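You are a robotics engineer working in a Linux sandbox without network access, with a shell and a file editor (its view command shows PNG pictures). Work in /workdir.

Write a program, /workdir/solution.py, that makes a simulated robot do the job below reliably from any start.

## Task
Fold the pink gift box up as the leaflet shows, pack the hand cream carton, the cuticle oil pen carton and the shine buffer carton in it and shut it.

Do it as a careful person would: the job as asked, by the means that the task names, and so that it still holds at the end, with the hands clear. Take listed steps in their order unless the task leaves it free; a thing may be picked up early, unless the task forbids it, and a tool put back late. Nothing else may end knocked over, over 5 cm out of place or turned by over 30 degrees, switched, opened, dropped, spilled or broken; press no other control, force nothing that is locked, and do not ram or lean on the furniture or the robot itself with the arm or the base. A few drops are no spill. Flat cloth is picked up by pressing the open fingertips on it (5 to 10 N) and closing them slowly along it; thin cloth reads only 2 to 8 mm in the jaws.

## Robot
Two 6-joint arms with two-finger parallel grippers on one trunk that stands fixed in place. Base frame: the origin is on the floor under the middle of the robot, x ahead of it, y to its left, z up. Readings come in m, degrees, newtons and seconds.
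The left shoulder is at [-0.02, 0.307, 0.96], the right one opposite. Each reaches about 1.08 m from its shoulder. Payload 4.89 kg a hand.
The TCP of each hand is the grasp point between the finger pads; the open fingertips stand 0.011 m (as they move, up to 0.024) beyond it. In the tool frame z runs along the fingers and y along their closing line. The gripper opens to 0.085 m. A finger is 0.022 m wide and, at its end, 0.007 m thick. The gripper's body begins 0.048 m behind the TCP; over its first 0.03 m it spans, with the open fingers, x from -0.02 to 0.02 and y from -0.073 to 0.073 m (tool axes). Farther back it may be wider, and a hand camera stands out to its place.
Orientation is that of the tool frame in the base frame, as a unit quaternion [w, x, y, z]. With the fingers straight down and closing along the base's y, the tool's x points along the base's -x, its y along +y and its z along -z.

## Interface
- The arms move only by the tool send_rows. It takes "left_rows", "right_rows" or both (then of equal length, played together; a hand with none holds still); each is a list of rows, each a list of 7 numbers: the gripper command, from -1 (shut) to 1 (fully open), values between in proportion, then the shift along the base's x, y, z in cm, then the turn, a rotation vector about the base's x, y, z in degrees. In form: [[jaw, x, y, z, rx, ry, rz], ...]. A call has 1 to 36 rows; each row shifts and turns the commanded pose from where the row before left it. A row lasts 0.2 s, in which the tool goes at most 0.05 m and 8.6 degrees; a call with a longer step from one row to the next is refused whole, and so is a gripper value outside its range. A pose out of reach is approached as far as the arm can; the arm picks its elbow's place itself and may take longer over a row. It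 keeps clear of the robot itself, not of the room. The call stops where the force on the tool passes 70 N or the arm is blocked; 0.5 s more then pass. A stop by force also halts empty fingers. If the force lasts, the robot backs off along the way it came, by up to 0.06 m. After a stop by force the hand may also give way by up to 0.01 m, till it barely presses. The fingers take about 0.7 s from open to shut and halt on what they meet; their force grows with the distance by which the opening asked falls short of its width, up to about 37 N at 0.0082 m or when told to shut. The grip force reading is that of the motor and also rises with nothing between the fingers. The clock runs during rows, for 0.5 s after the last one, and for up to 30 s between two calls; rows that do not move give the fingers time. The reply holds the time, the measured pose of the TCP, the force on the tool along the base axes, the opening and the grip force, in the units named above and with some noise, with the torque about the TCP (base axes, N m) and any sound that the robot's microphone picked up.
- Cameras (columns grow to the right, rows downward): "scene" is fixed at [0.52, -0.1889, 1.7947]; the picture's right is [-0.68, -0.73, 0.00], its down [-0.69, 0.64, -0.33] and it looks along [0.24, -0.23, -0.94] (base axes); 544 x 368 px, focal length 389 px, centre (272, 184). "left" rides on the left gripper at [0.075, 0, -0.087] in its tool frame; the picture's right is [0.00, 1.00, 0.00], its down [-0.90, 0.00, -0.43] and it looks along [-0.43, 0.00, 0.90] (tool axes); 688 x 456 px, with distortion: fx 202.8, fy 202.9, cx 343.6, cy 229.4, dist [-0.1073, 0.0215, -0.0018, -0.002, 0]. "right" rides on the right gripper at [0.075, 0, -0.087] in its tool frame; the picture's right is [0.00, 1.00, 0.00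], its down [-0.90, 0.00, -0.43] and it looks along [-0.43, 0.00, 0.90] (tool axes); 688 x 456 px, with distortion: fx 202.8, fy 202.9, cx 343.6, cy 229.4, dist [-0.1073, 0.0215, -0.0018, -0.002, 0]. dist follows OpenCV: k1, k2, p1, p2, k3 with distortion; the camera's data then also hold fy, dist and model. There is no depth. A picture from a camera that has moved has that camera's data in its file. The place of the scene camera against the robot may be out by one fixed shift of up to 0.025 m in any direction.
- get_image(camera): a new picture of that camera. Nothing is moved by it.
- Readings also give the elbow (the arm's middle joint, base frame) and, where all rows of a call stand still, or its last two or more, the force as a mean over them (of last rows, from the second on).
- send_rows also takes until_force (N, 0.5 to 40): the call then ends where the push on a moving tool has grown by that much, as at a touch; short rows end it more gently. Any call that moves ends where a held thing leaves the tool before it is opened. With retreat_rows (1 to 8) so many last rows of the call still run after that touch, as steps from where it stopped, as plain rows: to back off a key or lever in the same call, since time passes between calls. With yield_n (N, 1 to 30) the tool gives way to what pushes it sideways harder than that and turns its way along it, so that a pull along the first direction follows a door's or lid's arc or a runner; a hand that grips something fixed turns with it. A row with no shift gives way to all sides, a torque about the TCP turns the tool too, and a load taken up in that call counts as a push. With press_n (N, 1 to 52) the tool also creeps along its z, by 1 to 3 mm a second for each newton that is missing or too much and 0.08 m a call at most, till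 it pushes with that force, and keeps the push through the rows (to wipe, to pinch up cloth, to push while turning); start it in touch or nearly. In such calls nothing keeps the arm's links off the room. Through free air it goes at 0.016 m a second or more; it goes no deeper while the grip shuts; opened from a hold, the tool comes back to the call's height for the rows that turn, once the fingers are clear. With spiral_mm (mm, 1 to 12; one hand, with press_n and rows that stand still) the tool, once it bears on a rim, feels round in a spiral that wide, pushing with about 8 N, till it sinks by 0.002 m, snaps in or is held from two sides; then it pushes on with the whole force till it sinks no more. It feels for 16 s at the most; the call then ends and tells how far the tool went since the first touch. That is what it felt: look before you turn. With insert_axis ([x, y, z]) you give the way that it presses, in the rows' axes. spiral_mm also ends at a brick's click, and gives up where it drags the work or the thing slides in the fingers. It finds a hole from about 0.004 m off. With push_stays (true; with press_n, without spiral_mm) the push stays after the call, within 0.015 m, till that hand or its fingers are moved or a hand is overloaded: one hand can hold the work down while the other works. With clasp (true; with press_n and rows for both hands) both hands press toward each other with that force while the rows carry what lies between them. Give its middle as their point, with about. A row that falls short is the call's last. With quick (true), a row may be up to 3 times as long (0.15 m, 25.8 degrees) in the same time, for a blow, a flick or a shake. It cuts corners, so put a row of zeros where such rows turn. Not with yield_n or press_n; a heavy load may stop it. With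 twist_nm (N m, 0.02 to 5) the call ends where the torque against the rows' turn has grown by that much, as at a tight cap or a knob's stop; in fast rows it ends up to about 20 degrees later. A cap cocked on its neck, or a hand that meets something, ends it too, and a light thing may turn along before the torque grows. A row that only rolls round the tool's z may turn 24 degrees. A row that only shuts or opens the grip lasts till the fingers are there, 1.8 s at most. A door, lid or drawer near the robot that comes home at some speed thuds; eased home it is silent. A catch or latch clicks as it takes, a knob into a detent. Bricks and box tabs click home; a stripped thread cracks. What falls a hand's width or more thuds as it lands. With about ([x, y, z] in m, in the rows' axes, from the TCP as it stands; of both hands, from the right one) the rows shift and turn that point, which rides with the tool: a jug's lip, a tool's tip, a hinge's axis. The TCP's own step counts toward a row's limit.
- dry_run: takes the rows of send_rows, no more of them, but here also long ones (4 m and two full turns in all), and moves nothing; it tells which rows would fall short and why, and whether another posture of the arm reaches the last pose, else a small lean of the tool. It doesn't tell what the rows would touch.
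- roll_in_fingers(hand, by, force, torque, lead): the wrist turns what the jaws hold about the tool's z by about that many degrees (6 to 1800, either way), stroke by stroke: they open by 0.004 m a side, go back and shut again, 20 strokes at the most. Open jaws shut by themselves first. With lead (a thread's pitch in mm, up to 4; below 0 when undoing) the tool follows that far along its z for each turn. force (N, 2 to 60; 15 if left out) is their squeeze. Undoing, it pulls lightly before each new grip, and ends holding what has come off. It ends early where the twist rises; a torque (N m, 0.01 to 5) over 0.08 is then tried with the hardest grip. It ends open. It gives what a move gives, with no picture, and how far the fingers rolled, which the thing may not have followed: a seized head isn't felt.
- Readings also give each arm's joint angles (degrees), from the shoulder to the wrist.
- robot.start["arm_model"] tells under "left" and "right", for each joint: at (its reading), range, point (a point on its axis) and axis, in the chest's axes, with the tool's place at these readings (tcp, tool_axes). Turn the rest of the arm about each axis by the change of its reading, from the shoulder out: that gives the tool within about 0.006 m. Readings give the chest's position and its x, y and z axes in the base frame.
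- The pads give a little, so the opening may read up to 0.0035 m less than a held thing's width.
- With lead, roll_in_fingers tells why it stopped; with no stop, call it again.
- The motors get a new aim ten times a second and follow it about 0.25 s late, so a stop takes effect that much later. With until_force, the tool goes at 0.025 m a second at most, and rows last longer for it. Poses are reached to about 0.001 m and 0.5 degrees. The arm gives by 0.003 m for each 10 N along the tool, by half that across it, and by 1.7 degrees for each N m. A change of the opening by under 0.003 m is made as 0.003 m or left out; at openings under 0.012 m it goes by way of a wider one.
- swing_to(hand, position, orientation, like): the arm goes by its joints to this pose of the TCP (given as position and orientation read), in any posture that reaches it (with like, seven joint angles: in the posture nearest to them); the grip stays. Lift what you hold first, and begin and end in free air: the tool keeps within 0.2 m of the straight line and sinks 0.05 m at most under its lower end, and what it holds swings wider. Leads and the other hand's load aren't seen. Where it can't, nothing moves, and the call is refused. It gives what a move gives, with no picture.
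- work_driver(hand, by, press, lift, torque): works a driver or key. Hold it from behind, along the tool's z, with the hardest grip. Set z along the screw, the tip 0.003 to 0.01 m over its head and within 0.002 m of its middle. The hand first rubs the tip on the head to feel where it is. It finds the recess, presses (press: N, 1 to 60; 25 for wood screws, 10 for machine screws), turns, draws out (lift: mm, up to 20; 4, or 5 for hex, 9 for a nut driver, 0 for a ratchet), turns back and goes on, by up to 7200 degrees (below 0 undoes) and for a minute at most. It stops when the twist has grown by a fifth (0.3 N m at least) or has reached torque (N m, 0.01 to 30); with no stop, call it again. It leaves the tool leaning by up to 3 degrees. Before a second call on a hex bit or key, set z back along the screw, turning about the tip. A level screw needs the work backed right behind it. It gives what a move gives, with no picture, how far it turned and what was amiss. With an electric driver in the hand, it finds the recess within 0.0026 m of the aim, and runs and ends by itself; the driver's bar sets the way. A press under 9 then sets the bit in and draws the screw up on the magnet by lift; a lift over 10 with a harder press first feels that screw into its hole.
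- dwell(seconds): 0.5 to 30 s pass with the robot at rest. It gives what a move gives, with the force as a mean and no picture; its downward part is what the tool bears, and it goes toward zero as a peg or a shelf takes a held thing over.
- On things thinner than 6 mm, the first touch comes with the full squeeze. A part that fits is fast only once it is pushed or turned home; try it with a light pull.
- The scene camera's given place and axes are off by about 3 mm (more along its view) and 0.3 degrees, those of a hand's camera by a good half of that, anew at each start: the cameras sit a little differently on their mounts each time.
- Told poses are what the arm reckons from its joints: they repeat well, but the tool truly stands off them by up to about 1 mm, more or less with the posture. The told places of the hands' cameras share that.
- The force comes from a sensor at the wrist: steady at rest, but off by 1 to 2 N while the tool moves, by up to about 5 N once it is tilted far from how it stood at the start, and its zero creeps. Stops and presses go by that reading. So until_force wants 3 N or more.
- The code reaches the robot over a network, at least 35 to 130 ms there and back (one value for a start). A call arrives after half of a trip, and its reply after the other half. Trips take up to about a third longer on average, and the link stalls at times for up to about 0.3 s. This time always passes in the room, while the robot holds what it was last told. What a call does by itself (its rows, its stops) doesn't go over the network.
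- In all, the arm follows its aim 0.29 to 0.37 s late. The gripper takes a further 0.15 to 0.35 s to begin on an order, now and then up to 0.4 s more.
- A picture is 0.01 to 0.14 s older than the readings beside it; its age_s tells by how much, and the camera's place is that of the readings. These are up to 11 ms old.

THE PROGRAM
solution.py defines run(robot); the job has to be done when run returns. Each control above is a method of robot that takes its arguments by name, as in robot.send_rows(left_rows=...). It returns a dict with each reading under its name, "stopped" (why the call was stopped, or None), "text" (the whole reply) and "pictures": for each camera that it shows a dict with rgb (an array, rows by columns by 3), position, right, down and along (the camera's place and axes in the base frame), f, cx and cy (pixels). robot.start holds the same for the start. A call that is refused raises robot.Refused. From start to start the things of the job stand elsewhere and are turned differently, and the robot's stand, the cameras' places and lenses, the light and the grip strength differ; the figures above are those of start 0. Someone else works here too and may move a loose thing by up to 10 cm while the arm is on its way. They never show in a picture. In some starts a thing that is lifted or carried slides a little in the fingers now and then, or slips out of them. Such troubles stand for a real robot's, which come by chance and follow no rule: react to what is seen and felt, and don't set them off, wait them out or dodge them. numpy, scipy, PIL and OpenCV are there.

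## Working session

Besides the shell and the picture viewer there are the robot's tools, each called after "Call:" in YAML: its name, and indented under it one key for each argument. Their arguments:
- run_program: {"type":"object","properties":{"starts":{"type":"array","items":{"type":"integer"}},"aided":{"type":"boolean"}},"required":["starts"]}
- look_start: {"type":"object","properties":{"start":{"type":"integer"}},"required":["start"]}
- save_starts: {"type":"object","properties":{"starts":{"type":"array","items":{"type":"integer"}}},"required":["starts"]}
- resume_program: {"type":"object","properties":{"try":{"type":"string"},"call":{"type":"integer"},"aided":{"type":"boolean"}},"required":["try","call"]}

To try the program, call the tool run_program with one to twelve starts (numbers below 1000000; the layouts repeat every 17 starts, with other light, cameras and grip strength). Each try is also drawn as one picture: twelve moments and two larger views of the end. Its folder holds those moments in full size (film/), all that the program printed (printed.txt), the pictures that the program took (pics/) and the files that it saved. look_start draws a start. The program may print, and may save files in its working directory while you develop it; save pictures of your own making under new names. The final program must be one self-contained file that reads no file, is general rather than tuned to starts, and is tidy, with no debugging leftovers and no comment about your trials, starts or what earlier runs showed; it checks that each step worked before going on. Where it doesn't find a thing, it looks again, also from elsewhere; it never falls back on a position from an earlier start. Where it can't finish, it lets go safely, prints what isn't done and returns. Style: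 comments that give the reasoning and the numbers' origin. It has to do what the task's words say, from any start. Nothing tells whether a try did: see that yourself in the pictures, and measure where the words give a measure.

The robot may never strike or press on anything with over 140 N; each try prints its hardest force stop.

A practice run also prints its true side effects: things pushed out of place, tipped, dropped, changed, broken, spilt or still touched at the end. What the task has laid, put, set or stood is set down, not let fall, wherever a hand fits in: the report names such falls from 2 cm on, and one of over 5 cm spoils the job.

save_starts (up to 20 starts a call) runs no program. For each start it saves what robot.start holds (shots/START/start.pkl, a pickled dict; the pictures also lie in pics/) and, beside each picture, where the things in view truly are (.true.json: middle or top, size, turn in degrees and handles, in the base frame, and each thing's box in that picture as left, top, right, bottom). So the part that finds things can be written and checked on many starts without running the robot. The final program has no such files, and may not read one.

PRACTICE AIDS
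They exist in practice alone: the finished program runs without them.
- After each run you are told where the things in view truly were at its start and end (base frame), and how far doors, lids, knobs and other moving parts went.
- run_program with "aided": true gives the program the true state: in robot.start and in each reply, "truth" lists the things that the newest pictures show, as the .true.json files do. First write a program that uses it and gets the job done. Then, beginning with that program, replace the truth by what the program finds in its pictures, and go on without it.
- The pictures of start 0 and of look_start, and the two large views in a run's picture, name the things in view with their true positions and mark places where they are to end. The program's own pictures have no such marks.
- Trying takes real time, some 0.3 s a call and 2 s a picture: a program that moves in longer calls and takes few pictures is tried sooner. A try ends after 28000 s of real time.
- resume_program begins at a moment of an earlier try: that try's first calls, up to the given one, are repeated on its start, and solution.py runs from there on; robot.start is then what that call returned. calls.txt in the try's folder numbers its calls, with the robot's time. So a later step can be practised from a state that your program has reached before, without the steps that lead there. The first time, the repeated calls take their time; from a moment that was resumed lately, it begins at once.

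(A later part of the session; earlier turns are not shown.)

```bash
cd /workdir; python3 -c "
import pickle, json
for s in range(17):
    d=pickle.load(open(f'shots/{s}/start.pkl','rb'))
    T={}
    for c in ['left','right','scene']:
        for t in json.load(open(f'shots/{s}/pics/000_{c}.true.json'))['things']: T[t['name']]=t
    print('==',s,d['left_position'],d['right_position'],d['chest position'],d['pictures']['scene']['position'])
    for n in sorted(T):
        t=T[n]
        if 'inside' in n: continue
        print('   ',n[:12].ljust(12),t.get('centre',t.get('top')),t.get('size'),t.get('yaw'),t.get('tilt'), [ (k,v) for k,v in t.items() if k not in ('name','centre','top','size','yaw','tilt','foot_top_z','box')])
"
```

```text
== 0 [0.4733, -0.0349, 1.1016] [0.374, -0.5434, 1.0831] [-0.0, -0.0, 0.96] [ 0.52   -0.1889  1.7947]
    cuticle oil  [0.779, -0.68, 0.766] [0.12, 0.022, 0.017] -142.0 0 []
    hand cream c [0.699, -0.009, 0.767] [0.105, 0.03, 0.018] -174.0 0 []
    pink gift bo [0.798, -0.364, 0.759] [0.176, 0.103, 0.003] -71.0 0 []
    shine buffer [0.799, -0.8, 0.763] [0.092, 0.028, 0.017] -168.0 13 []
== 1 [0.4738, -0.0041, 1.1018] [0.3688, -0.5221, 1.0498] [-0.0, 0.0, 0.96] [ 0.5142 -0.4837  1.7623]
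    cuticle oil  [0.694, -0.696, 0.766] [0.12, 0.022, 0.017] 177.0 0 []
    hand cream c [0.758, 0.014, 0.767] [0.105, 0.03, 0.018] -135.0 0 []
    pink gift bo [0.765, -0.328, 0.759] [0.176, 0.103, 0.003] -106.0 0 []
    pink gift bo [0.658, -0.41, 0.759] None None None [('handles', [[0.657, -0.427, 0.759]]), ('moves', 'turns'), ('axis', [-0.96, 0.27, 0.0]), ('pivot', [0.662, -0.387, 0.759]), ('now', -0.0), ('shut_open', [90.0, 0.0])]
    shine buffer [0.894, -0.61, 0.766] [0.092, 0.028, 0.017] 106.0 0 []
== 2 [0.5603, -0.0107, 1.0482] [0.4827, -0.5129, 1.0326] [0.0001, 0.0, 0.96] [ 0.484  -0.2274  1.7609]
    cuticle oil  [0.905, -0.545, 0.766] [0.12, 0.022, 0.017] -176.0 0 []
    hand cream c [0.697, -0.027, 0.767] [0.105, 0.03, 0.018] 90.0 0 []
    pink gift bo [0.765, -0.3, 0.759] [0.176, 0.103, 0.003] -90.0 0 []
    pink gift bo [0.683, -0.3, 0.759] None None None [('moves', 'turns'), ('axis', [0.0, 1.0, 0.0]), ('pivot', [0.714, -0.3, 0.759]), ('now', 0.0), ('shut_open', [90.0, 0.0])]
    pink gift bo [0.846, -0.193, 0.759] None None None [('handles', [[0.842, -0.176, 0.759]]), ('moves', 'turns'), ('axis', [1.0, 0.0, 0.0]), ('pivot', [0.848, -0.215, 0.759]), ('now', 0.0), ('shut_open', [90.0, 0.0])]
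    pink gift bo [0.684, -0.193, 0.759] None None None [('handles', [[0.688, -0.176, 0.759]]), ('moves', 'turns'), ('axis', [1.0, 0.0, 0.0]), ('pivot', [0.682, -0.215, 0.759]), ('now', -0.0), ('shut_open', [90.0, 0.0])]
    pink gift bo [0.765, -0.114, 0.759] None None None [('handles', [[0.765, -0.092, 0.759]]), ('moves', 'turns'), ('axis', [1.0, 0.0, 0.0]), ('pivot', [0.765, -0.144, 0.759]), ('now', -0.0), ('shut_open', [90.0, 0.0])]
    pink gift bo [0.765, -0.181, 0.759] None None None [('moves', 'turns'), ('axis', [1.0, 0.0, 0.0]), ('pivot', [0.765, -0.212, 0.759]), ('now', 0.0), ('shut_open', [90.0, 0.0])]
    pink gift bo [0.765, -0.147, 0.759] None None None [('moves', 'turns'), ('axis', [1.0, 0.0, 0.0]), ('pivot', [0.765, -0.151, 0.759]), ('now', -0.0), ('shut_open', [90.0, 0.0])]
    pink gift bo [0.684, -0.407, 0.759] None None None [('handles', [[0.688, -0.424, 0.759]]), ('moves', 'turns'), ('axis', [-1.0, 0.0, 0.0]), ('pivot', [0.682, -0.385, 0.759]), ('now', -0.0), ('shut_open', [90.0, 0.0])]
    pink gift bo [0.765, -0.486, 0.759] None None None [('handles', [[0.765, -0.508, 0.759]]), ('moves', 'turns'), ('axis', [-1.0, 0.0, 0.0]), ('pivot', [0.765, -0.456, 0.759]), ('now', -0.0), ('shut_open', [90.0, 0.0])]
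    pink gift bo [0.765, -0.419, 0.759] None None None [('moves', 'turns'), ('axis', [-1.0, 0.0, 0.0]), ('pivot', [0.765, -0.388, 0.759]), ('now', 0.0), ('shut_open', [90.0, 0.0])]
    pink gift bo [0.765, -0.453, 0.759] None None None [('moves', 'turns'), ('axis', [-1.0, 0.0, 0.0]), ('pivot', [0.765, -0.449, 0.759]), ('now', -0.0), ('shut_open', [90.0, 0.0])]
    shine buffer [0.868, -0.681, 0.766] [0.092, 0.028, 0.017] 173.0 0 []
== 3 [0.4731, -0.0299, 1.1017] [0.5428, -0.4559, 0.9929] [0.0001, -0.0, 0.96] [ 0.6349 -0.5316  1.7956]
    cuticle oil  [0.751, -0.678, 0.765] [0.12, 0.022, 0.017] -97.0 6 []
    gift board   [0.85, -0.274, 0.754] [0.78, 0.42, 0.008] -92.0 0 []
    hand cream c [0.828, 0.108, 0.767] [0.105, 0.03, 0.018] 171.0 0 []
    pink gift bo [0.762, -0.229, 0.759] [0.176, 0.103, 0.003] -106.0 0 []
    pink gift bo [0.841, -0.252, 0.759] None None None [('moves', 'turns'), ('axis', [-0.28, -0.96, 0.0]), ('pivot', [0.811, -0.244, 0.759]), ('now', -0.0), ('shut_open', [90.0, 0.0])]
    pink gift bo [0.684, -0.206, 0.759] None None None [('moves', 'turns'), ('axis', [0.28, 0.96, 0.0]), ('pivot', [0.713, -0.215, 0.759]), ('now', 0.0), ('shut_open', [90.0, 0.0])]
    pink gift bo [0.715, -0.103, 0.759] None None None [('handles', [[0.724, -0.088, 0.759]]), ('moves', 'turns'), ('axis', [0.96, -0.28, 0.0]), ('pivot', [0.707, -0.124, 0.759]), ('now', -0.0), ('shut_open', [90.0, 0.0])]
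    pink gift bo [0.809, -0.355, 0.759] None None None [('handles', [[0.801, -0.37, 0.759]]), ('moves', 'turns'), ('axis', [-0.96, 0.28, 0.0]), ('pivot', [0.817, -0.334, 0.759]), ('now', 0.0), ('shut_open', [90.0, 0.0])]
    pink gift bo [0.654, -0.31, 0.759] None None None [('handles', [[0.653, -0.327, 0.759]]), ('moves', 'turns'), ('axis', [-0.96, 0.28, 0.0]), ('pivot', [0.659, -0.287, 0.759]), ('now', -0.0), ('shut_open', [90.0, 0.0])]
    pink gift bo [0.71, -0.407, 0.759] None None None [('handles', [[0.703, -0.429, 0.759]]), ('moves', 'turns'), ('axis', [-0.96, 0.28, 0.0]), ('pivot', [0.718, -0.379, 0.759]), ('now', -0.0), ('shut_open', [90.0, 0.0])]
    pink gift bo [0.89, -0.37, 0.759] None None None [('handles', [[0.893, -0.394, 0.759]]), ('moves', 'turns'), ('axis', [-0.96, 0.28, 0.0]), ('pivot', [0.895, -0.348, 0.759]), ('now', 0.0), ('shut_open', [90.0, 0.0])]
    pink gift bo [0.728, -0.343, 0.759] None None None [('moves', 'turns'), ('axis', [-0.96, 0.28, 0.0]), ('pivot', [0.737, -0.314, 0.759]), ('now', 0.0), ('shut_open', [90.0, 0.0])]
    pink gift bo [0.719, -0.376, 0.759] None None None [('moves', 'turns'), ('axis', [-0.96, 0.28, 0.0]), ('pivot', [0.72, -0.372, 0.759]), ('now', -0.0), ('shut_open', [90.0, 0.0])]
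    shine buffer [0.69, -0.533, 0.766] [0.092, 0.028, 0.017] 168.0 0 []
== 4 [0.473, -0.032, 1.1012] [0.4192, -0.5724, 1.002] [-0.0, -0.0002, 0.96] [ 0.6475 -0.428   1.8527]
    cuticle oil  [0.679, -0.71, 0.766] [0.12, 0.022, 0.017] -116.0 0 []
    hand cream c [0.661, -0.069, 0.767] [0.105, 0.03, 0.018] 73.0 0 []
    pink gift bo [0.786, -0.369, 0.759] [0.176, 0.103, 0.003] -118.0 0 []
    pink gift bo [0.665, -0.427, 0.759] None None None [('handles', [[0.66, -0.443, 0.759]]), ('moves', 'turns'), ('axis', [-0.89, 0.46, 0.0]), ('pivot', [0.673, -0.406, 0.759]), ('now', -0.0), ('shut_open', [90.0, 0.0])]
    pink gift bo [0.7, -0.534, 0.759] None None None [('handles', [[0.689, -0.553, 0.759]]), ('moves', 'turns'), ('axis', [-0.89, 0.46, 0.0]), ('pivot', [0.713, -0.507, 0.759]), ('now', -0.0), ('shut_open', [90.0, 0.0])]
    pink gift bo [0.731, -0.474, 0.759] None None None [('moves', 'turns'), ('axis', [-0.89, 0.46, 0.0]), ('pivot', [0.745, -0.447, 0.759]), ('now', 0.0), ('shut_open', [90.0, 0.0])]
    pink gift bo [0.715, -0.504, 0.759] None None None [('moves', 'turns'), ('axis', [-0.89, 0.46, 0.0]), ('pivot', [0.717, -0.501, 0.759]), ('now', -0.0), ('shut_open', [90.0, 0.0])]
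    shine buffer [0.794, -0.724, 0.766] [0.092, 0.028, 0.017] -140.0 0 []
== 5 [0.4692, -0.0709, 1.0796] [0.4405, -0.6017, 1.0608] [0.0, -0.0001, 0.9599] [ 0.6505 -0.2591  1.8602]
    cuticle oil  [0.732, -0.645, 0.766] [0.12, 0.022, 0.017] 151.0 0 []
    hand cream c [0.687, 0.087, 0.767] [0.105, 0.03, 0.018] -51.0 0 []
    pink gift bo [0.774, -0.352, 0.759] [0.176, 0.103, 0.003] -105.0 0 []
    pink gift bo [0.724, -0.227, 0.759] None None None [('handles', [[0.732, -0.212, 0.759]]), ('moves', 'turns'), ('axis', [0.97, -0.26, 0.0]), ('pivot', [0.716, -0.249, 0.759]), ('now', -0.0), ('shut_open', [90.0, 0.0])]
    pink gift bo [0.669, -0.435, 0.759] None None None [('handles', [[0.668, -0.452, 0.759]]), ('moves', 'turns'), ('axis', [-0.97, 0.26, 0.0]), ('pivot', [0.673, -0.413, 0.759]), ('now', -0.0), ('shut_open', [90.0, 0.0])]
    pink gift bo [0.726, -0.532, 0.759] None None None [('handles', [[0.721, -0.553, 0.759]]), ('moves', 'turns'), ('axis', [-0.97, 0.26, 0.0]), ('pivot', [0.734, -0.503, 0.759]), ('now', -0.0), ('shut_open', [90.0, 0.0])]
    pink gift bo [0.744, -0.467, 0.759] None None None [('moves', 'turns'), ('axis', [-0.97, 0.26, 0.0]), ('pivot', [0.752, -0.437, 0.759]), ('now', 0.0), ('shut_open', [90.0, 0.0])]
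    pink gift bo [0.735, -0.5, 0.759] None None None [('moves', 'turns'), ('axis', [-0.97, 0.26, 0.0]), ('pivot', [0.736, -0.496, 0.759]), ('now', -0.0), ('shut_open', [90.0, 0.0])]
    shine buffer [0.874, -0.678, 0.766] [0.092, 0.028, 0.017] -35.0 0 []
== 6 [0.5604, -0.0003, 1.0949] [0.3984, -0.4681, 1.0045] [-0.0, 0.0001, 0.96] [ 0.4142 -0.2622  1.7898]
    cuticle oil  [0.803, -0.618, 0.766] [0.12, 0.022, 0.017] 71.0 0 []
    hand cream c [0.68, 0.028, 0.767] [0.105, 0.03, 0.018] -126.0 0 []
    pink gift bo [0.819, -0.269, 0.759] [0.176, 0.103, 0.003] -49.0 0 []
    pink gift bo [0.809, -0.135, 0.759] None None None [('handles', [[0.795, -0.125, 0.759]]), ('moves', 'turns'), ('axis', [0.75, 0.66, 0.0]), ('pivot', [0.825, -0.151, 0.759]), ('now', 0.0), ('shut_open', [90.0, 0.0])]
    pink gift bo [0.687, -0.241, 0.759] None None None [('handles', [[0.679, -0.226, 0.759]]), ('moves', 'turns'), ('axis', [0.75, 0.66, 0.0]), ('pivot', [0.7, -0.26, 0.759]), ('now', -0.0), ('shut_open', [90.0, 0.0])]
    pink gift bo [0.697, -0.129, 0.759] None None None [('handles', [[0.682, -0.112, 0.759]]), ('moves', 'turns'), ('axis', [0.75, 0.66, 0.0]), ('pivot', [0.716, -0.152, 0.759]), ('now', -0.0), ('shut_open', [90.0, 0.0])]
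    pink gift bo [0.74, -0.179, 0.759] None None None [('moves', 'turns'), ('axis', [0.75, 0.66, 0.0]), ('pivot', [0.761, -0.203, 0.759]), ('now', 0.0), ('shut_open', [90.0, 0.0])]
    pink gift bo [0.718, -0.154, 0.759] None None None [('moves', 'turns'), ('axis', [0.75, 0.66, 0.0]), ('pivot', [0.721, -0.157, 0.759]), ('now', -0.0), ('shut_open', [90.0, 0.0])]
    shine buffer [0.68, -0.686, 0.766] [0.092, 0.028, 0.017] -43.0 0 []
== 7 [0.5587, 0.0427, 1.0488] [0.4778, -0.3906, 1.0855] [0.0001, -0.0, 0.9601] [ 0.592  -0.1382  1.817 ]
    cuticle oil  [0.71, -0.63, 0.766] [0.12, 0.022, 0.017] 178.0 0 []
    hand cream c [0.684, 0.059, 0.767] [0.105, 0.03, 0.018] 123.0 0 []
    pink gift bo [0.794, -0.209, 0.759] [0.176, 0.103, 0.003] -133.0 0 []
    pink gift bo [0.734, -0.153, 0.759] None None None [('moves', 'turns'), ('axis', [0.69, 0.73, 0.0]), ('pivot', [0.756, -0.174, 0.759]), ('now', 0.0), ('shut_open', [90.0, 0.0])]
    pink gift bo [0.809, -0.076, 0.759] None None None [('handles', [[0.823, -0.066, 0.759]]), ('moves', 'turns'), ('axis', [0.73, -0.69, 0.0]), ('pivot', [0.792, -0.091, 0.759]), ('now', -0.0), ('shut_open', [90.0, 0.0])]
    pink gift bo [0.779, -0.343, 0.759] None None None [('handles', [[0.764, -0.352, 0.759]]), ('moves', 'turns'), ('axis', [-0.73, 0.69, 0.0]), ('pivot', [0.796, -0.328, 0.759]), ('now', 0.0), ('shut_open', [90.0, 0.0])]
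    pink gift bo [0.661, -0.232, 0.759] None None None [('handles', [[0.653, -0.247, 0.759]]), ('moves', 'turns'), ('axis', [-0.73, 0.69, 0.0]), ('pivot', [0.675, -0.214, 0.759]), ('now', -0.0), ('shut_open', [90.0, 0.0])]
    pink gift bo [0.666, -0.344, 0.759] None None None [('handles', [[0.651, -0.361, 0.759]]), ('moves', 'turns'), ('axis', [-0.73, 0.69, 0.0]), ('pivot', [0.687, -0.323, 0.759]), ('now', -0.0), ('shut_open', [90.0, 0.0])]
    pink gift bo [0.712, -0.296, 0.759] None None None [('moves', 'turns'), ('axis', [-0.73, 0.69, 0.0]), ('pivot', [0.733, -0.273, 0.759]), ('now', 0.0), ('shut_open', [90.0, 0.0])]
    pink gift bo [0.689, -0.32, 0.759] None None None [('moves', 'turns'), ('axis', [-0.73, 0.69, 0.0]), ('pivot', [0.691, -0.318, 0.759]), ('now', -0.0), ('shut_open', [90.0, 0.0])]
    shine buffer [0.853, -0.659, 0.766] [0.092, 0.028, 0.017] 98.0 0 []
== 8 [0.5598, -0.0304, 1.0343] [0.5225, -0.4888, 1.0232] [0.0001, -0.0001, 0.9599] [ 0.5381 -0.5197  1.756 ]
    cuticle oil  [0.919, -0.598, 0.766] [0.12, 0.022, 0.017] 143.0 0 []
    hand cream c [0.857, 0.02, 0.767] [0.105, 0.03, 0.018] -158.0 0 []
    pink gift bo [0.811, -0.283, 0.759] [0.176, 0.103, 0.003] -128.0 0 []
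    pink gift bo [0.746, -0.233, 0.759] None None None [('moves', 'turns'), ('axis', [0.61, 0.79, 0.0]), ('pivot', [0.77, -0.251, 0.759]), ('now', 0.0), ('shut_open', [90.0, 0.0])]
    pink gift bo [0.813, -0.148, 0.759] None None None [('handles', [[0.826, -0.137, 0.759]]), ('moves', 'turns'), ('axis', [0.79, -0.61, 0.0]), ('pivot', [0.797, -0.165, 0.759]), ('now', -0.0), ('shut_open', [90.0, 0.0])]
    pink gift bo [0.809, -0.417, 0.759] None None None [('handles', [[0.795, -0.428, 0.759]]), ('moves', 'turns'), ('axis', [-0.79, 0.61, 0.0]), ('pivot', [0.824, -0.4, 0.759]), ('now', 0.0), ('shut_open', [90.0, 0.0])]
    pink gift bo [0.681, -0.318, 0.759] None None None [('handles', [[0.674, -0.334, 0.759]]), ('moves', 'turns'), ('axis', [-0.79, 0.61, 0.0]), ('pivot', [0.693, -0.299, 0.759]), ('now', -0.0), ('shut_open', [90.0, 0.0])]
    pink gift bo [0.697, -0.43, 0.759] None None None [('handles', [[0.683, -0.447, 0.759]]), ('moves', 'turns'), ('axis', [-0.79, 0.61, 0.0]), ('pivot', [0.715, -0.406, 0.759]), ('now', -0.0), ('shut_open', [90.0, 0.0])]
    pink gift bo [0.879, -0.461, 0.759] None None None [('handles', [[0.873, -0.484, 0.759]]), ('moves', 'turns'), ('axis', [-0.79, 0.61, 0.0]), ('pivot', [0.891, -0.442, 0.759]), ('now', 0.0), ('shut_open', [90.0, 0.0])]
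    pink gift bo [0.738, -0.377, 0.759] None None None [('moves', 'turns'), ('axis', [-0.79, 0.61, 0.0]), ('pivot', [0.757, -0.353, 0.759]), ('now', -0.0), ('shut_open', [90.0, 0.0])]
    pink gift bo [0.717, -0.404, 0.759] None None None [('moves', 'turns'), ('axis', [-0.79, 0.61, 0.0]), ('pivot', [0.719, -0.401, 0.759]), ('now', -0.0), ('shut_open', [90.0, 0.0])]
    shine buffer [0.767, -0.677, 0.764] [0.092, 0.028, 0.017] 1.0 23 []
== 9 [0.5606, 0.0076, 1.085] [0.4691, -0.5593, 1.0868] [-0.0, -0.0, 0.96] [ 0.6445 -0.4807  1.807 ]
    cuticle oil  [0.75, -0.577, 0.766] [0.12, 0.022, 0.017] -26.0 0 []
    hand cream c [0.727, -0.04, 0.767] [0.105, 0.03, 0.018] -146.0 0 []
    pink gift bo [0.766, -0.31, 0.759] [0.176, 0.103, 0.003] -91.0 0 []
    pink gift bo [0.687, -0.201, 0.759] None None None [('handles', [[0.691, -0.184, 0.759]]), ('moves', 'turns'), ('axis', [1.0, -0.02, 0.0]), ('pivot', [0.684, -0.224, 0.759]), ('now', -0.0), ('shut_open', [90.0, 0.0])]
    pink gift bo [0.769, -0.125, 0.759] None None None [('handles', [[0.769, -0.102, 0.759]]), ('moves', 'turns'), ('axis', [1.0, -0.02, 0.0]), ('pivot', [0.768, -0.154, 0.759]), ('now', -0.0), ('shut_open', [90.0, 0.0])]
    pink gift bo [0.768, -0.191, 0.759] None None None [('moves', 'turns'), ('axis', [1.0, -0.02, 0.0]), ('pivot', [0.767, -0.222, 0.759]), ('now', 0.0), ('shut_open', [90.0, 0.0])]
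    pink gift bo [0.768, -0.157, 0.759] None None None [('moves', 'turns'), ('axis', [1.0, -0.02, 0.0]), ('pivot', [0.768, -0.161, 0.759]), ('now', -0.0), ('shut_open', [90.0, 0.0])]
    pink gift bo [0.683, -0.416, 0.759] None None None [('handles', [[0.686, -0.433, 0.759]]), ('moves', 'turns'), ('axis', [-1.0, 0.02, 0.0]), ('pivot', [0.681, -0.394, 0.759]), ('now', -0.0), ('shut_open', [90.0, 0.0])]
    pink gift bo [0.762, -0.496, 0.759] None None None [('handles', [[0.762, -0.518, 0.759]]), ('moves', 'turns'), ('axis', [-1.0, 0.02, 0.0]), ('pivot', [0.763, -0.466, 0.759]), ('now', -0.0), ('shut_open', [90.0, 0.0])]
< truncated lines 106-114 >
...59] None None None [('handles', [[0.659, -0.09, 0.759]]), ('moves', 'turns'), ('axis', [1.0, -0.01, 0.0]), ('pivot', [0.653, -0.129, 0.759]), ('now', -0.0), ('shut_open', [90.0, 0.0])]
    pink gift bo [0.737, -0.029, 0.759] None None None [('handles', [[0.737, -0.007, 0.759]]), ('moves', 'turns'), ('axis', [1.0, -0.01, 0.0]), ('pivot', [0.737, -0.059, 0.759]), ('now', -0.0), ('shut_open', [90.0, 0.0])]
    pink gift bo [0.736, -0.096, 0.759] None None None [('moves', 'turns'), ('axis', [1.0, -0.01, 0.0]), ('pivot', [0.736, -0.127, 0.759]), ('now', 0.0), ('shut_open', [90.0, 0.0])]
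    pink gift bo [0.737, -0.062, 0.759] None None None [('moves', 'turns'), ('axis', [1.0, -0.01, 0.0]), ('pivot', [0.736, -0.066, 0.759]), ('now', -0.0), ('shut_open', [90.0, 0.0])]
    pink gift bo [0.652, -0.322, 0.759] None None None [('handles', [[0.656, -0.339, 0.759]]), ('moves', 'turns'), ('axis', [-1.0, 0.01, 0.0]), ('pivot', [0.651, -0.299, 0.759]), ('now', -0.0), ('shut_open', [90.0, 0.0])]
    pink gift bo [0.732, -0.401, 0.759] None None None [('handles', [[0.732, -0.423, 0.759]]), ('moves', 'turns'), ('axis', [-1.0, 0.01, 0.0]), ('pivot', [0.732, -0.371, 0.759]), ('now', -0.0), ('shut_open', [90.0, 0.0])]
    pink gift bo [0.733, -0.334, 0.759] None None None [('moves', 'turns'), ('axis', [-1.0, 0.01, 0.0]), ('pivot', [0.733, -0.303, 0.759]), ('now', 0.0), ('shut_open', [90.0, 0.0])]
    pink gift bo [0.732, -0.368, 0.759] None None None [('moves', 'turns'), ('axis', [-1.0, 0.01, 0.0]), ('pivot', [0.732, -0.364, 0.759]), ('now', -0.0), ('shut_open', [90.0, 0.0])]
    shine buffer [0.876, -0.611, 0.766] [0.092, 0.028, 0.017] -82.0 0 []
== 11 [0.5583, 0.0423, 1.0832] [0.6005, -0.5004, 1.0676] [0.0, -0.0, 0.9598] [ 0.6669 -0.1406  1.828 ]
    cuticle oil  [0.717, -0.549, 0.766] [0.12, 0.022, 0.017] -33.0 0 []
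    hand cream c [0.754, 0.127, 0.767] [0.105, 0.03, 0.018] -80.0 0 []
    pink gift bo [0.815, -0.225, 0.759] [0.176, 0.103, 0.003] -91.0 0 []
    pink gift bo [0.733, -0.224, 0.759] None None None [('moves', 'turns'), ('axis', [0.02, 1.0, 0.0]), ('pivot', [0.764, -0.224, 0.759]), ('now', 0.0), ('shut_open', [90.0, 0.0])]
    pink gift bo [0.736, -0.116, 0.759] None None None [('handles', [[0.741, -0.099, 0.759]]), ('moves', 'turns'), ('axis', [1.0, -0.02, 0.0]), ('pivot', [0.734, -0.139, 0.759]), ('now', -0.0), ('shut_open', [90.0, 0.0])]
    pink gift bo [0.818, -0.039, 0.759] None None None [('handles', [[0.819, -0.017, 0.759]]), ('moves', 'turns'), ('axis', [1.0, -0.02, 0.0]), ('pivot', [0.818, -0.069, 0.759]), ('now', -0.0), ('shut_open', [90.0, 0.0])]
    pink gift bo [0.817, -0.106, 0.759] None None None [('moves', 'turns'), ('axis', [1.0, -0.02, 0.0]), ('pivot', [0.817, -0.137, 0.759]), ('now', 0.0), ('shut_open', [90.0, 0.0])]
    pink gift bo [0.818, -0.072, 0.759] None None None [('moves', 'turns'), ('axis', [1.0, -0.02, 0.0]), ('pivot', [0.818, -0.076, 0.759]), ('now', -0.0), ('shut_open', [90.0, 0.0])]
    pink gift bo [0.733, -0.331, 0.759] None None None [('handles', [[0.736, -0.348, 0.759]]), ('moves', 'turns'), ('axis', [-1.0, 0.02, 0.0]), ('pivot', [0.731, -0.309, 0.759]), ('now', -0.0), ('shut_open', [90.0, 0.0])]
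    pink gift bo [0.812, -0.411, 0.759] None None None [('handles', [[0.812, -0.433, 0.759]]), ('moves', 'turns'), ('axis', [-1.0, 0.02, 0.0]), ('pivot', [0.812, -0.381, 0.759]), ('now', -0.0), ('shut_open', [90.0, 0.0])]
    pink gift bo [0.813, -0.344, 0.759] None None None [('moves', 'turns'), ('axis', [-1.0, 0.02, 0.0]), ('pivot', [0.814, -0.313, 0.759]), ('now', 0.0), ('shut_open', [90.0, 0.0])]
    pink gift bo [0.812, -0.378, 0.759] None None None [('moves', 'turns'), ('axis', [-1.0, 0.02, 0.0]), ('pivot', [0.813, -0.374, 0.759]), ('now', -0.0), ('shut_open', [90.0, 0.0])]
    shine buffer [0.924, -0.575, 0.766] [0.092, 0.028, 0.017] 6.0 0 []
== 12 [0.5599, 0.0299, 1.0771] [0.5244, -0.5492, 1.0264] [-0.0001, 0.0001, 0.96] [ 0.5045 -0.3622  1.7876]
    cuticle oil  [0.806, -0.596, 0.766] [0.12, 0.022, 0.017] -176.0 0 []
    hand cream c [0.74, 0.034, 0.767] [0.105, 0.03, 0.018] 150.0 0 []
    pink gift bo [0.759, -0.323, 0.759] [0.176, 0.103, 0.003] -112.0 0 []
    pink gift bo [0.683, -0.293, 0.759] None None None [('moves', 'turns'), ('axis', [0.37, 0.93, 0.0]), ('pivot', [0.711, -0.304, 0.759]), ('now', 0.0), ('shut_open', [90.0, 0.0])]
    pink gift bo [0.724, -0.194, 0.759] None None None [('handles', [[0.733, -0.179, 0.759]]), ('moves', 'turns'), ('axis', [0.93, -0.37, 0.0]), ('pivot', [0.713, -0.214, 0.759]), ('now', -0.0), ('shut_open', [90.0, 0.0])]
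    pink gift bo [0.794, -0.453, 0.759] None None None [('handles', [[0.784, -0.467, 0.759]]), ('moves', 'turns'), ('axis', [-0.93, 0.37, 0.0]), ('pivot', [0.804, -0.433, 0.759]), ('now', 0.0), ('shut_open', [90.0, 0.0])]
    pink gift bo [0.644, -0.393, 0.759] None None None [('handles', [[0.641, -0.41, 0.759]]), ('moves', 'turns'), ('axis', [-0.93, 0.37, 0.0]), ('pivot', [0.65, -0.372, 0.759]), ('now', -0.0), ('shut_open', [90.0, 0.0])]
    pink gift bo [0.69, -0.496, 0.759] None None None [('handles', [[0.682, -0.517, 0.759]]), ('moves', 'turns'), ('axis', [-0.93, 0.37, 0.0]), ('pivot', [0.701, -0.468, 0.759]), ('now', -0.0), ('shut_open', [90.0, 0.0])]
    pink gift bo [0.873, -0.476, 0.759] None None None [('handles', [[0.874, -0.499, 0.759]]), ('moves', 'turns'), ('axis', [-0.93, 0.37, 0.0]), ('pivot', [0.88, -0.454, 0.759]), ('now', 0.0), ('shut_open', [90.0, 0.0])]
    pink gift bo [0.715, -0.434, 0.759] None None None [('moves', 'turns'), ('axis', [-0.93, 0.37, 0.0]), ('pivot', [0.726, -0.405, 0.759]), ('now', 0.0), ('shut_open', [90.0, 0.0])]
    pink gift bo [0.702, -0.465, 0.759] None None None [('moves', 'turns'), ('axis', [-0.93, 0.37, 0.0]), ('pivot', [0.704, -0.462, 0.759]), ('now', -0.0), ('shut_open', [90.0, 0.0])]
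    shine buffer [0.898, -0.682, 0.766] [0.092, 0.028, 0.017] -49.0 0 []
== 13 [0.4738, 0.0156, 1.1007] [0.5699, -0.5556, 1.0524] [-0.0001, -0.0001, 0.96] [ 0.675  -0.2527  1.8172]
    cuticle oil  [0.855, -0.587, 0.766] [0.12, 0.022, 0.017] 173.0 0 []
    hand cream c [0.836, 0.038, 0.767] [0.105, 0.03, 0.018] -27.0 0 []
    pink gift bo [0.809, -0.314, 0.759] [0.176, 0.103, 0.003] -89.0 0 []
    pink gift bo [0.728, -0.315, 0.759] None None None [('moves', 'turns'), ('axis', [-0.01, 1.0, 0.0]), ('pivot', [0.758, -0.314, 0.759]), ('now', 0.0), ('shut_open', [90.0, 0.0])]
    pink gift bo [0.73, -0.422, 0.759] None None None [('handles', [[0.734, -0.439, 0.759]]), ('moves', 'turns'), ('axis', [-1.0, -0.01, 0.0]), ('pivot', [0.727, -0.399, 0.759]), ('now', -0.0), ('shut_open', [90.0, 0.0])]
    pink gift bo [0.811, -0.499, 0.759] None None None [('handles', [[0.812, -0.522, 0.759]]), ('moves', 'turns'), ('axis', [-1.0, -0.01, 0.0]), ('pivot', [0.811, -0.47, 0.759]), ('now', -0.0), ('shut_open', [90.0, 0.0])]
    pink gift bo [0.811, -0.433, 0.759] None None None [('moves', 'turns'), ('axis', [-1.0, -0.01, 0.0]), ('pivot', [0.81, -0.402, 0.759]), ('now', 0.0), ('shut_open', [90.0, 0.0])]
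    pink gift bo [0.811, -0.466, 0.759] None None None [('moves', 'turns'), ('axis', [-1.0, -0.01, 0.0]), ('pivot', [0.811, -0.463, 0.759]), ('now', -0.0), ('shut_open', [90.0, 0.0])]
    shine buffer [0.975, -0.559, 0.766] [0.092, 0.028, 0.017] -138.0 0 []
== 14 [0.641, 0.0857, 1.0049] [0.546, -0.4503, 1.0003] [-0.0, -0.0, 0.9601] [ 0.5368 -0.2697  1.7727]
    cuticle oil  [0.917, -0.594, 0.766] [0.12, 0.022, 0.017] 3.0 0 []
    hand cream c [0.823, 0.087, 0.767] [0.105, 0.03, 0.018] 172.0 0 []
    pink gift bo [0.824, -0.277, 0.759] [0.176, 0.103, 0.003] -75.0 0 []
    pink gift bo [0.745, -0.298, 0.759] None None None [('moves', 'turns'), ('axis', [-0.26, 0.97, 0.0]), ('pivot', [0.774, -0.29, 0.759]), ('now', 0.0), ('shut_open', [90.0, 0.0])]
    pink gift bo [0.874, -0.152, 0.759] None None None [('handles', [[0.866, -0.137, 0.759]]), ('moves', 'turns'), ('axis', [0.97, 0.26, 0.0]), ('pivot', [0.882, -0.174, 0.759]), ('now', 0.0), ('shut_open', [90.0, 0.0])]
    pink gift bo [0.718, -0.194, 0.759] None None None [('handles', [[0.718, -0.176, 0.759]]), ('moves', 'turns'), ('axis', [0.97, 0.26, 0.0]), ('pivot', [0.722, -0.216, 0.759]), ('now', -0.0), ('shut_open', [90.0, 0.0])]
    pink gift bo [0.776, -0.097, 0.759] None None None [('handles', [[0.77, -0.076, 0.759]]), ('moves', 'turns'), ('axis', [0.97, 0.26, 0.0]), ('pivot', [0.784, -0.126, 0.759]), ('now', -0.0), ('shut_open', [90.0, 0.0])]
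    pink gift bo [0.793, -0.162, 0.759] None None None [('moves', 'turns'), ('axis', [0.97, 0.26, 0.0]), ('pivot', [0.801, -0.192, 0.759]), ('now', 0.0), ('shut_open', [90.0, 0.0])]
    pink gift bo [0.785, -0.129, 0.759] None None None [('moves', 'turns'), ('axis', [0.97, 0.26, 0.0]), ('pivot', [0.786, -0.133, 0.759]), ('now', -0.0), ('shut_open', [90.0, 0.0])]
    pink gift bo [0.774, -0.401, 0.759] None None None [('handles', [[0.782, -0.417, 0.759]]), ('moves', 'turns'), ('axis', [-0.97, -0.26, 0.0]), ('pivot', [0.766, -0.38, 0.759]), ('now', -0.0), ('shut_open', [90.0, 0.0])]
    pink gift bo [0.872, -0.456, 0.759] None None None [('handles', [[0.877, -0.478, 0.759]]), ('moves', 'turns'), ('axis', [-0.97, -0.26, 0.0]), ('pivot', [0.864, -0.428, 0.759]), ('now', -0.0), ('shut_open', [90.0, 0.0])]
    pink gift bo [0.854, -0.392, 0.759] None None None [('moves', 'turns'), ('axis', [-0.97, -0.26, 0.0]), ('pivot', [0.847, -0.362, 0.759]), ('now', 0.0), ('shut_open', [90.0, 0.0])]
    pink gift bo [0.863, -0.425, 0.759] None None None [('moves', 'turns'), ('axis', [-0.97, -0.26, 0.0]), ('pivot', [0.862, -0.421, 0.759]), ('now', -0.0), ('shut_open', [90.0, 0.0])]
    shine buffer [0.769, -0.566, 0.766] [0.092, 0.028, 0.017] 156.0 0 []
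== 15 [0.6442, 0.0546, 0.9924] [0.5131, -0.5087, 1.016] [0.0001, -0.0001, 0.9599] [ 0.7026 -0.0332  1.7374]
    cuticle oil  [0.89, -0.652, 0.766] [0.12, 0.022, 0.017] -177.0 0 []
    hand cream c [0.846, 0.059, 0.767] [0.105, 0.03, 0.018] 28.0 0 []
    pink gift bo [0.763, -0.264, 0.759] [0.176, 0.103, 0.003] -91.0 0 []
    pink gift bo [0.682, -0.262, 0.759] None None None [('moves', 'turns'), ('axis', [0.02, 1.0, 0.0]), ('pivot', [0.712, -0.263, 0.759]), ('now', 0.0), ('shut_open', [90.0, 0.0])]
    pink gift bo [0.846, -0.159, 0.759] None None None [('handles', [[0.843, -0.142, 0.759]]), ('moves', 'turns'), ('axis', [1.0, -0.02, 0.0]), ('pivot', [0.848, -0.181, 0.759]), ('now', 0.0), ('shut_open', [90.0, 0.0])]
    pink gift bo [0.685, -0.155, 0.759] None None None [('handles', [[0.69, -0.138, 0.759]]), ('moves', 'turns'), ('axis', [1.0, -0.02, 0.0]), ('pivot', [0.683, -0.177, 0.759]), ('now', -0.0), ('shut_open', [90.0, 0.0])]
    pink gift bo [0.768, -0.079, 0.759] None None None [('handles', [[0.768, -0.056, 0.759]]), ('moves', 'turns'), ('axis', [1.0, -0.02, 0.0]), ('pivot', [0.767, -0.108, 0.759]), ('now', -0.0), ('shut_open', [90.0, 0.0])]
    pink gift bo [0.928, -0.169, 0.759] None None None [('handles', [[0.939, -0.148, 0.759]]), ('moves', 'turns'), ('axis', [1.0, -0.02, 0.0]), ('pivot', [0.926, -0.191, 0.759]), ('now', 0.0), ('shut_open', [90.0, 0.0])]
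    pink gift bo [0.766, -0.145, 0.759] None None None [('moves', 'turns'), ('axis', [1.0, -0.02, 0.0]), ('pivot', [0.765, -0.176, 0.759]), ('now', 0.0), ('shut_open', [90.0, 0.0])]
    pink gift bo [0.767, -0.112, 0.759] None None None [('moves', 'turns'), ('axis', [1.0, -0.02, 0.0]), ('pivot', [0.767, -0.115, 0.759]), ('now', -0.0), ('shut_open', [90.0, 0.0])]
    pink gift bo [0.68, -0.37, 0.759] None None None [('handles', [[0.684, -0.387, 0.759]]), ('moves', 'turns'), ('axis', [-1.0, 0.02, 0.0]), ('pivot', [0.679, -0.347, 0.759]), ('now', -0.0), ('shut_open', [90.0, 0.0])]
    pink gift bo [0.759, -0.45, 0.759] None None None [('handles', [[0.758, -0.472, 0.759]]), ('moves', 'turns'), ('axis', [-1.0, 0.02, 0.0]), ('pivot', [0.76, -0.42, 0.759]), ('now', -0.0), ('shut_open', [90.0, 0.0])]
    pink gift bo [0.76, -0.383, 0.759] None None None [('moves', 'turns'), ('axis', [-1.0, 0.02, 0.0]), ('pivot', [0.761, -0.353, 0.759]), ('now', 0.0), ('shut_open', [90.0, 0.0])]
    pink gift bo [0.76, -0.417, 0.759] None None None [('moves', 'turns'), ('axis', [-1.0, 0.02, 0.0]), ('pivot', [0.76, -0.414, 0.759]), ('now', -0.0), ('shut_open', [90.0, 0.0])]
    shine buffer [0.912, -0.568, 0.766] [0.092, 0.028, 0.017] 97.0 0 []
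== 16 [0.5603, -0.0037, 1.0315] [0.5405, -0.561, 1.018] [-0.0001, -0.0001, 0.9602] [ 0.4888 -0.5312  1.808 ]
    cuticle oil  [0.849, -0.711, 0.761] [0.12, 0.022, 0.017] -4.0 90 []
    hand cream c [0.711, 0.099, 0.766] [0.105, 0.03, 0.018] 143.0 9 []
    pink gift bo [0.825, -0.271, 0.759] [0.176, 0.103, 0.003] 21.0 0 []
    pink gift bo [0.795, -0.195, 0.759] None None None [('moves', 'turns'), ('axis', [0.93, 0.36, 0.0]), ('pivot', [0.806, -0.223, 0.759]), ('now', -0.0), ('shut_open', [90.0, 0.0])]
    pink gift bo [0.695, -0.235, 0.759] None None None [('handles', [[0.681, -0.245, 0.759]]), ('moves', 'turns'), ('axis', [-0.36, 0.93, 0.0]), ('pivot', [0.716, -0.225, 0.759]), ('now', 0.0), ('shut_open', [90.0, 0.0])]
    pink gift bo [0.754, -0.386, 0.759] None None None [('handles', [[0.737, -0.388, 0.759]]), ('moves', 'turns'), ('axis', [-0.36, 0.93, 0.0]), ('pivot', [0.776, -0.379, 0.759]), ('now', -0.0), ('shut_open', [90.0, 0.0])]
    pink gift bo [0.652, -0.339, 0.759] None None None [('handles', [[0.631, -0.347, 0.759]]), ('moves', 'turns'), ('axis', [-0.36, 0.93, 0.0]), ('pivot', [0.68, -0.328, 0.759]), ('now', -0.0), ('shut_open', [90.0, 0.0])]
    pink gift bo [0.673, -0.156, 0.759] None None None [('handles', [[0.649, -0.155, 0.759]]), ('moves', 'turns'), ('axis', [-0.36, 0.93, 0.0]), ('pivot', [0.695, -0.15, 0.759]), ('now', 0.0), ('shut_open', [90.0, 0.0])]
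    pink gift bo [0.714, -0.315, 0.759] None None None [('moves', 'turns'), ('axis', [-0.36, 0.93, 0.0]), ('pivot', [0.743, -0.304, 0.759]), ('now', -0.0), ('shut_open', [90.0, 0.0])]
    pink gift bo [0.683, -0.327, 0.759] None None None [('moves', 'turns'), ('axis', [-0.36, 0.93, 0.0]), ('pivot', [0.686, -0.326, 0.759]), ('now', -0.0), ('shut_open', [90.0, 0.0])]
    pink gift bo [0.766, -0.12, 0.759] None None None [('moves', 'turns'), ('axis', [0.93, 0.36, 0.0]), ('pivot', [0.784, -0.167, 0.759]), ('now', -0.0), ('shut_open', [90.0, 0.0])]
    pink gift bo [0.858, -0.084, 0.759] None None None [('handles', [[0.875, -0.067, 0.759]]), ('moves', 'turns'), ('axis', [0.36, -0.93, 0.0]), ('pivot', [0.838, -0.094, 0.759]), ('now', 0.0), ('shut_open', [90.0, 0.0])]
    pink gift bo [0.738, -0.049, 0.759] None None None [('handles', [[0.731, -0.031, 0.759]]), ('moves', 'turns'), ('axis', [0.93, 0.36, 0.0]), ('pivot', [0.748, -0.074, 0.759]), ('now', -0.0), ('shut_open', [90.0, 0.0])]
    shine buffer [0.719, -0.571, 0.766] [0.092, 0.028, 0.017] 120.0 0 []
```

```bash
cd /workdir; python3 -c "
import json, numpy as np, collections
acc=collections.defaultdict(list)
for s in range(17):
    T={}
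    for c in ['left','right','scene']:
        for t in json.load(open(f'shots/{s}/pics/000_{c}.true.json'))['things']: T[t['name']]=t
    b=T['pink gift box']; a=np.radians(b['yaw']); R=np.array([[np.cos(a),-np.sin(a),0],[np.sin(a),np.cos(a),0],[0,0,1]]); c=np.array(b['centre'])
    print(s,b['centre'],b['yaw'], T.get('gift board',{}).get('centre'), T.get('gift board',{}).get('yaw'), [n for n in T if not n.startswith('pink') and 'carton' not in n])
    for n,t in T.items():
        if 'pivot' in t:
            acc[n].append(np.r_[(np.array(t['centre'])-c)@R,(np.array(t['pivot'])-c)@R,np.array(t['axis'])@R,(np.array(t.get('handles',[c])[0])-c)@R,t['shut_open']])
np.set_printoptions(precision=1,suppress=True,linewidth=200)
for n,v in acc.items():
    m=np.mean(v,0); print(n,len(v),'c',m[:2]*1000,'piv',m[3:5]*1000,'ax',m[6:8],'h',m[9:11]*1000,m[12:])
"
```

```text
0 [0.798, -0.364, 0.759] -71.0 None None []
1 [0.765, -0.328, 0.759] -106.0 None None []
2 [0.765, -0.3, 0.759] -90.0 None None []
3 [0.762, -0.229, 0.759] -106.0 [0.85, -0.274, 0.754] -92.0 ['gift board']
4 [0.786, -0.369, 0.759] -118.0 None None []
5 [0.774, -0.352, 0.759] -105.0 None None []
6 [0.819, -0.269, 0.759] -49.0 None None []
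7 [0.794, -0.209, 0.759] -133.0 None None []
8 [0.811, -0.283, 0.759] -128.0 None None []
9 [0.766, -0.31, 0.759] -91.0 None None []
10 [0.734, -0.215, 0.759] -91.0 None None []
11 [0.815, -0.225, 0.759] -91.0 None None []
12 [0.759, -0.323, 0.759] -112.0 None None []
13 [0.809, -0.314, 0.759] -89.0 None None []
14 [0.824, -0.277, 0.759] -75.0 None None []
15 [0.763, -0.264, 0.759] -91.0 None None []
16 [0.825, -0.271, 0.759] 21.0 None None []
pink gift box right front ear 14 c [107.5 -80.6] piv [ 85.  -82.8] ax [ 0. -1.] h [124.4 -76.9] [90.  0.]
pink gift box left front ear 13 c [-107.4  -80.8] piv [-84.8 -82.8] ax [-0.  1.] h [-124.4  -76.8] [90.  0.]
pink gift box left inner wall 8 c [-185.7   -0.1] piv [-156.    -0.1] ax [-0.  1.] h [-208.1   -0.2] [90.  0.]
pink gift box left wall top 8 c [-152.9   -0. ] piv [-149.    -0.1] ax [-0.  1.] h [0. 0.] [90.  0.]
pink gift box left outer wall 8 c [-119.2   -0.2] piv [-88.   -0.2] ax [-0.  1.] h [0. 0.] [90.  0.]
pink gift box right inner wall 13 c [185.9  -0. ] piv [156.1  -0.1] ax [ 0. -1.] h [208.1  -0. ] [90.  0.]
pink gift box right wall top 12 c [152.9  -0.1] piv [149.2   0. ] ax [ 0. -1.] h [0. 0.] [90.  0.]
pink gift box front wall 10 c [  0.  -81.6] piv [ -0.1 -51.3] ax [-1.  0.] h [0. 0.] [90.  0.]
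pink gift box right outer wall 12 c [119.   0.] piv [88.2  0. ] ax [ 0. -1.] h [0. 0.] [90.  0.]
pink gift box left back ear 6 c [-107.5   80.6] piv [-85.   82.6] ax [-0.  1.] h [-124.3   76.8] [90.  0.]
pink gift box right back ear 4 c [107.7  80.6] piv [85.2 82.4] ax [-0. -1.] h [124.5  76.4] [90.  0.]
pink gift box right lid wing 4 c [ 98.9 162.7] piv [ 76.4 160.9] ax [ 0. -1.] h [120.7 172.3] [90.  0.]
pink gift box back wall 3 c [-0.3 82.3] piv [ 0.2 51.6] ax [1. 0.] h [0. 0.] [90.  0.]
pink gift box left lid wing 2 c [-99.3 162.6] piv [-76.9 160.6] ax [-0.  1.] h [-120.9  172.7] [90.  0.]
pink gift box tuck flap 1 c [ -1.7 238.4] piv [ -1.3 211.5] ax [1. 0.] h [ -1.7 257.7] [90.  0.]
pink gift box lid 1 c [ -1.  162.1] piv [ -1.  111.8] ax [1. 0.] h [0. 0.] [90.  0.]
```

```bash
cd /workdir; python3 -c "
import pickle,cv2
d=pickle.load(open('shots/11/start.pkl','rb'))
im=d['pictures']['scene']['rgb'][:,:,::-1]
cv2.imwrite('/tmp/a.png',cv2.resize(im[0:300,30:360],None,fx=4,fy=4,interpolation=cv2.INTER_CUBIC))
"
```

```text
(no output)
```

View /tmp/a.png

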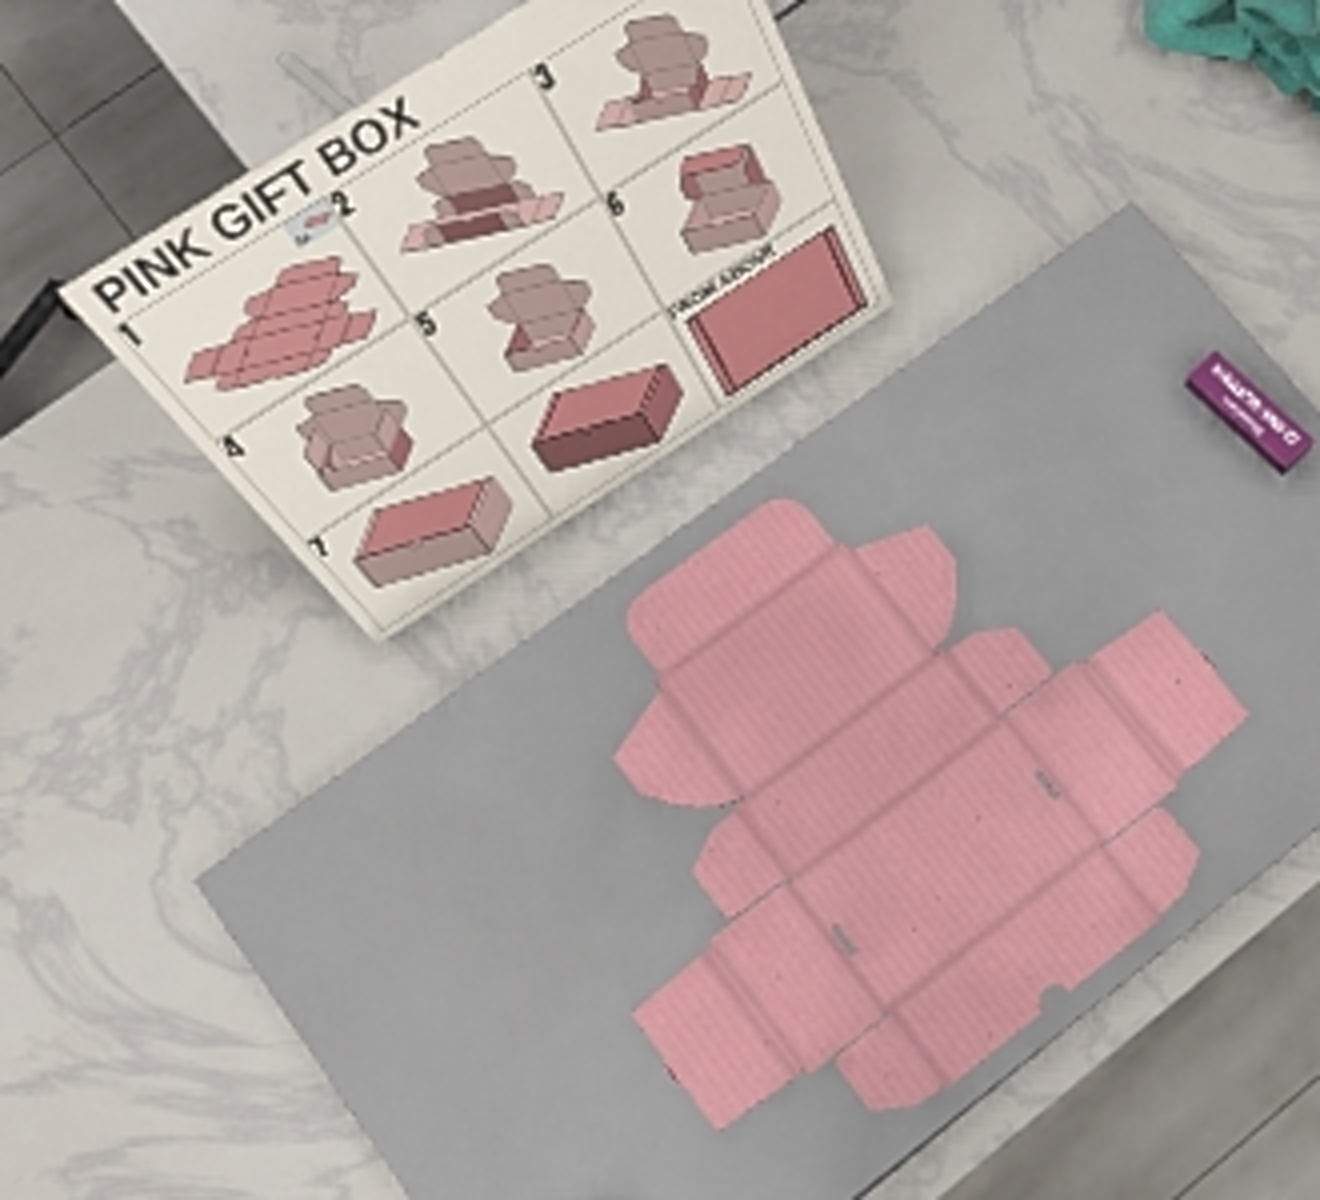

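```bash
mkdir -p /workdir/dev; cd /workdir; cat > dev/base.py <<'EOF'
import math, time
import numpy as np
import cv2
from scipy.spatial.transform import Rotation as Rot

def unit(v):
    v = np.asarray(v, float)
    return v / np.linalg.norm(v)

def rot(axis, deg):
    return Rot.from_rotvec(unit(axis) * math.radians(deg)).as_matrix()

def quat_to_R(q):
    return Rot.from_quat([q[1], q[2], q[3], q[0]]).as_matrix()

def R_to_quat(R):
    q = Rot.from_matrix(R).as_quat()
    return [float(q[3]), float(q[0]), float(q[1]), float(q[2])]

def tool_R(z, y):
    z = unit(z); y = np.asarray(y, float); y = unit(y - z * (y @ z))
    return np.column_stack([np.cross(y, z), y, z])

class Rig:
    def __init__(s, robot):
        s.robot = robot
        s.last = robot.start
        s.p = {}; s.R = {}; s.jaw = {}
        for h in ('left', 'right'):
            s.sync(h)
            s.jaw[h] = float(np.clip(s.last[h + '_finger_gap'] / 0.0425 - 1, -1, 1))
    def sync(s, h):
        s.p[h] = np.array(s.last[h + '_position']); s.R[h] = quat_to_R(s.last[h + '_orientation'])
    def rows(s, h, way, step=0.04, turn=8.0):
        p, R, jaw = s.p[h], s.R[h], s.jaw[h]
        out = []
        for w in way:
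            p2 = p if w[0] is None else np.asarray(w[0], float)
            R2 = R if w[1] is None else w[1]
            if len(w) > 2 and w[2] is not None: jaw = float(np.clip(w[2] / 0.0425 - 1, -1, 1))
            rv = np.degrees(Rot.from_matrix(R2 @ R.T).as_rotvec())
            n = max(1, math.ceil(np.linalg.norm(p2 - p) / step), math.ceil(np.linalg.norm(rv) / turn))
            if len(w) > 3: n = max(n, w[3])
            for i in range(n):
                out.append([jaw] + list((p2 - p) * 100 / n) + list(rv / n))
            p, R = p2, R2
        s.p[h], s.R[h], s.jaw[h] = p, R, jaw
        return [[float(x) for x in r] for r in out]
    def go(s, left=None, right=None, step=0.04, turn=8.0, **kw):
        rows = {h: s.rows(h, w, step, turn) for h, w in (('left', left), ('right', right)) if w}
        n = max(len(r) for r in rows.values())
        for h, r in rows.items():
            r += [[s.jaw[h], 0, 0, 0, 0, 0, 0]] * (n - len(r))
        for i in range(0, n, 36):
            s.last = s.robot.send_rows(**{h + '_rows': r[i:i + 36] for h, r in rows.items()}, **kw)
            if s.last['stopped']:
                print('STOPPED', s.last['stopped'])
                for h in rows: s.sync(h)
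                break
        return s.last
EOF
cat > dev/e1.py <<'EOF'
def run(robot):
    g = Rig(robot)
    print([t['name'] for t in robot.start['truth']])
    t0=time.time()
    r = g.go(right=[([0.80, -0.30, 1.08], tool_R([1, 0, -0.05], [0, 1, 0]))])
    print(time.time()-t0)
    print(r['text']); print(r.keys(), r['pictures'].keys())
    r = robot.get_image(camera='right'); print(r['text']); print(r.keys())
    for y in (-0.22,-0.38):
        r = g.go(right=[([0.98, y, 1.05], tool_R([1, 0, -0.05], [0, 1, 0]))])
        r = robot.get_image(camera='right')
    r = g.go(right=[([0.85, -0.3, 0.95], tool_R([0.43, 0, -0.9], [0, 1, 0]))])
    r = robot.get_image(camera='right')
    r = g.go(right=[([0.88, -0.3, 0.86], tool_R([0.43, 0, -0.9], [0, 1, 0]))])
    r = robot.get_image(camera='right')
    r = robot.get_image(camera='scene')
    for t in r['truth']: print(t)
EOF
cat dev/base.py dev/e1.py > solution.py
```

```text
(no output)
```

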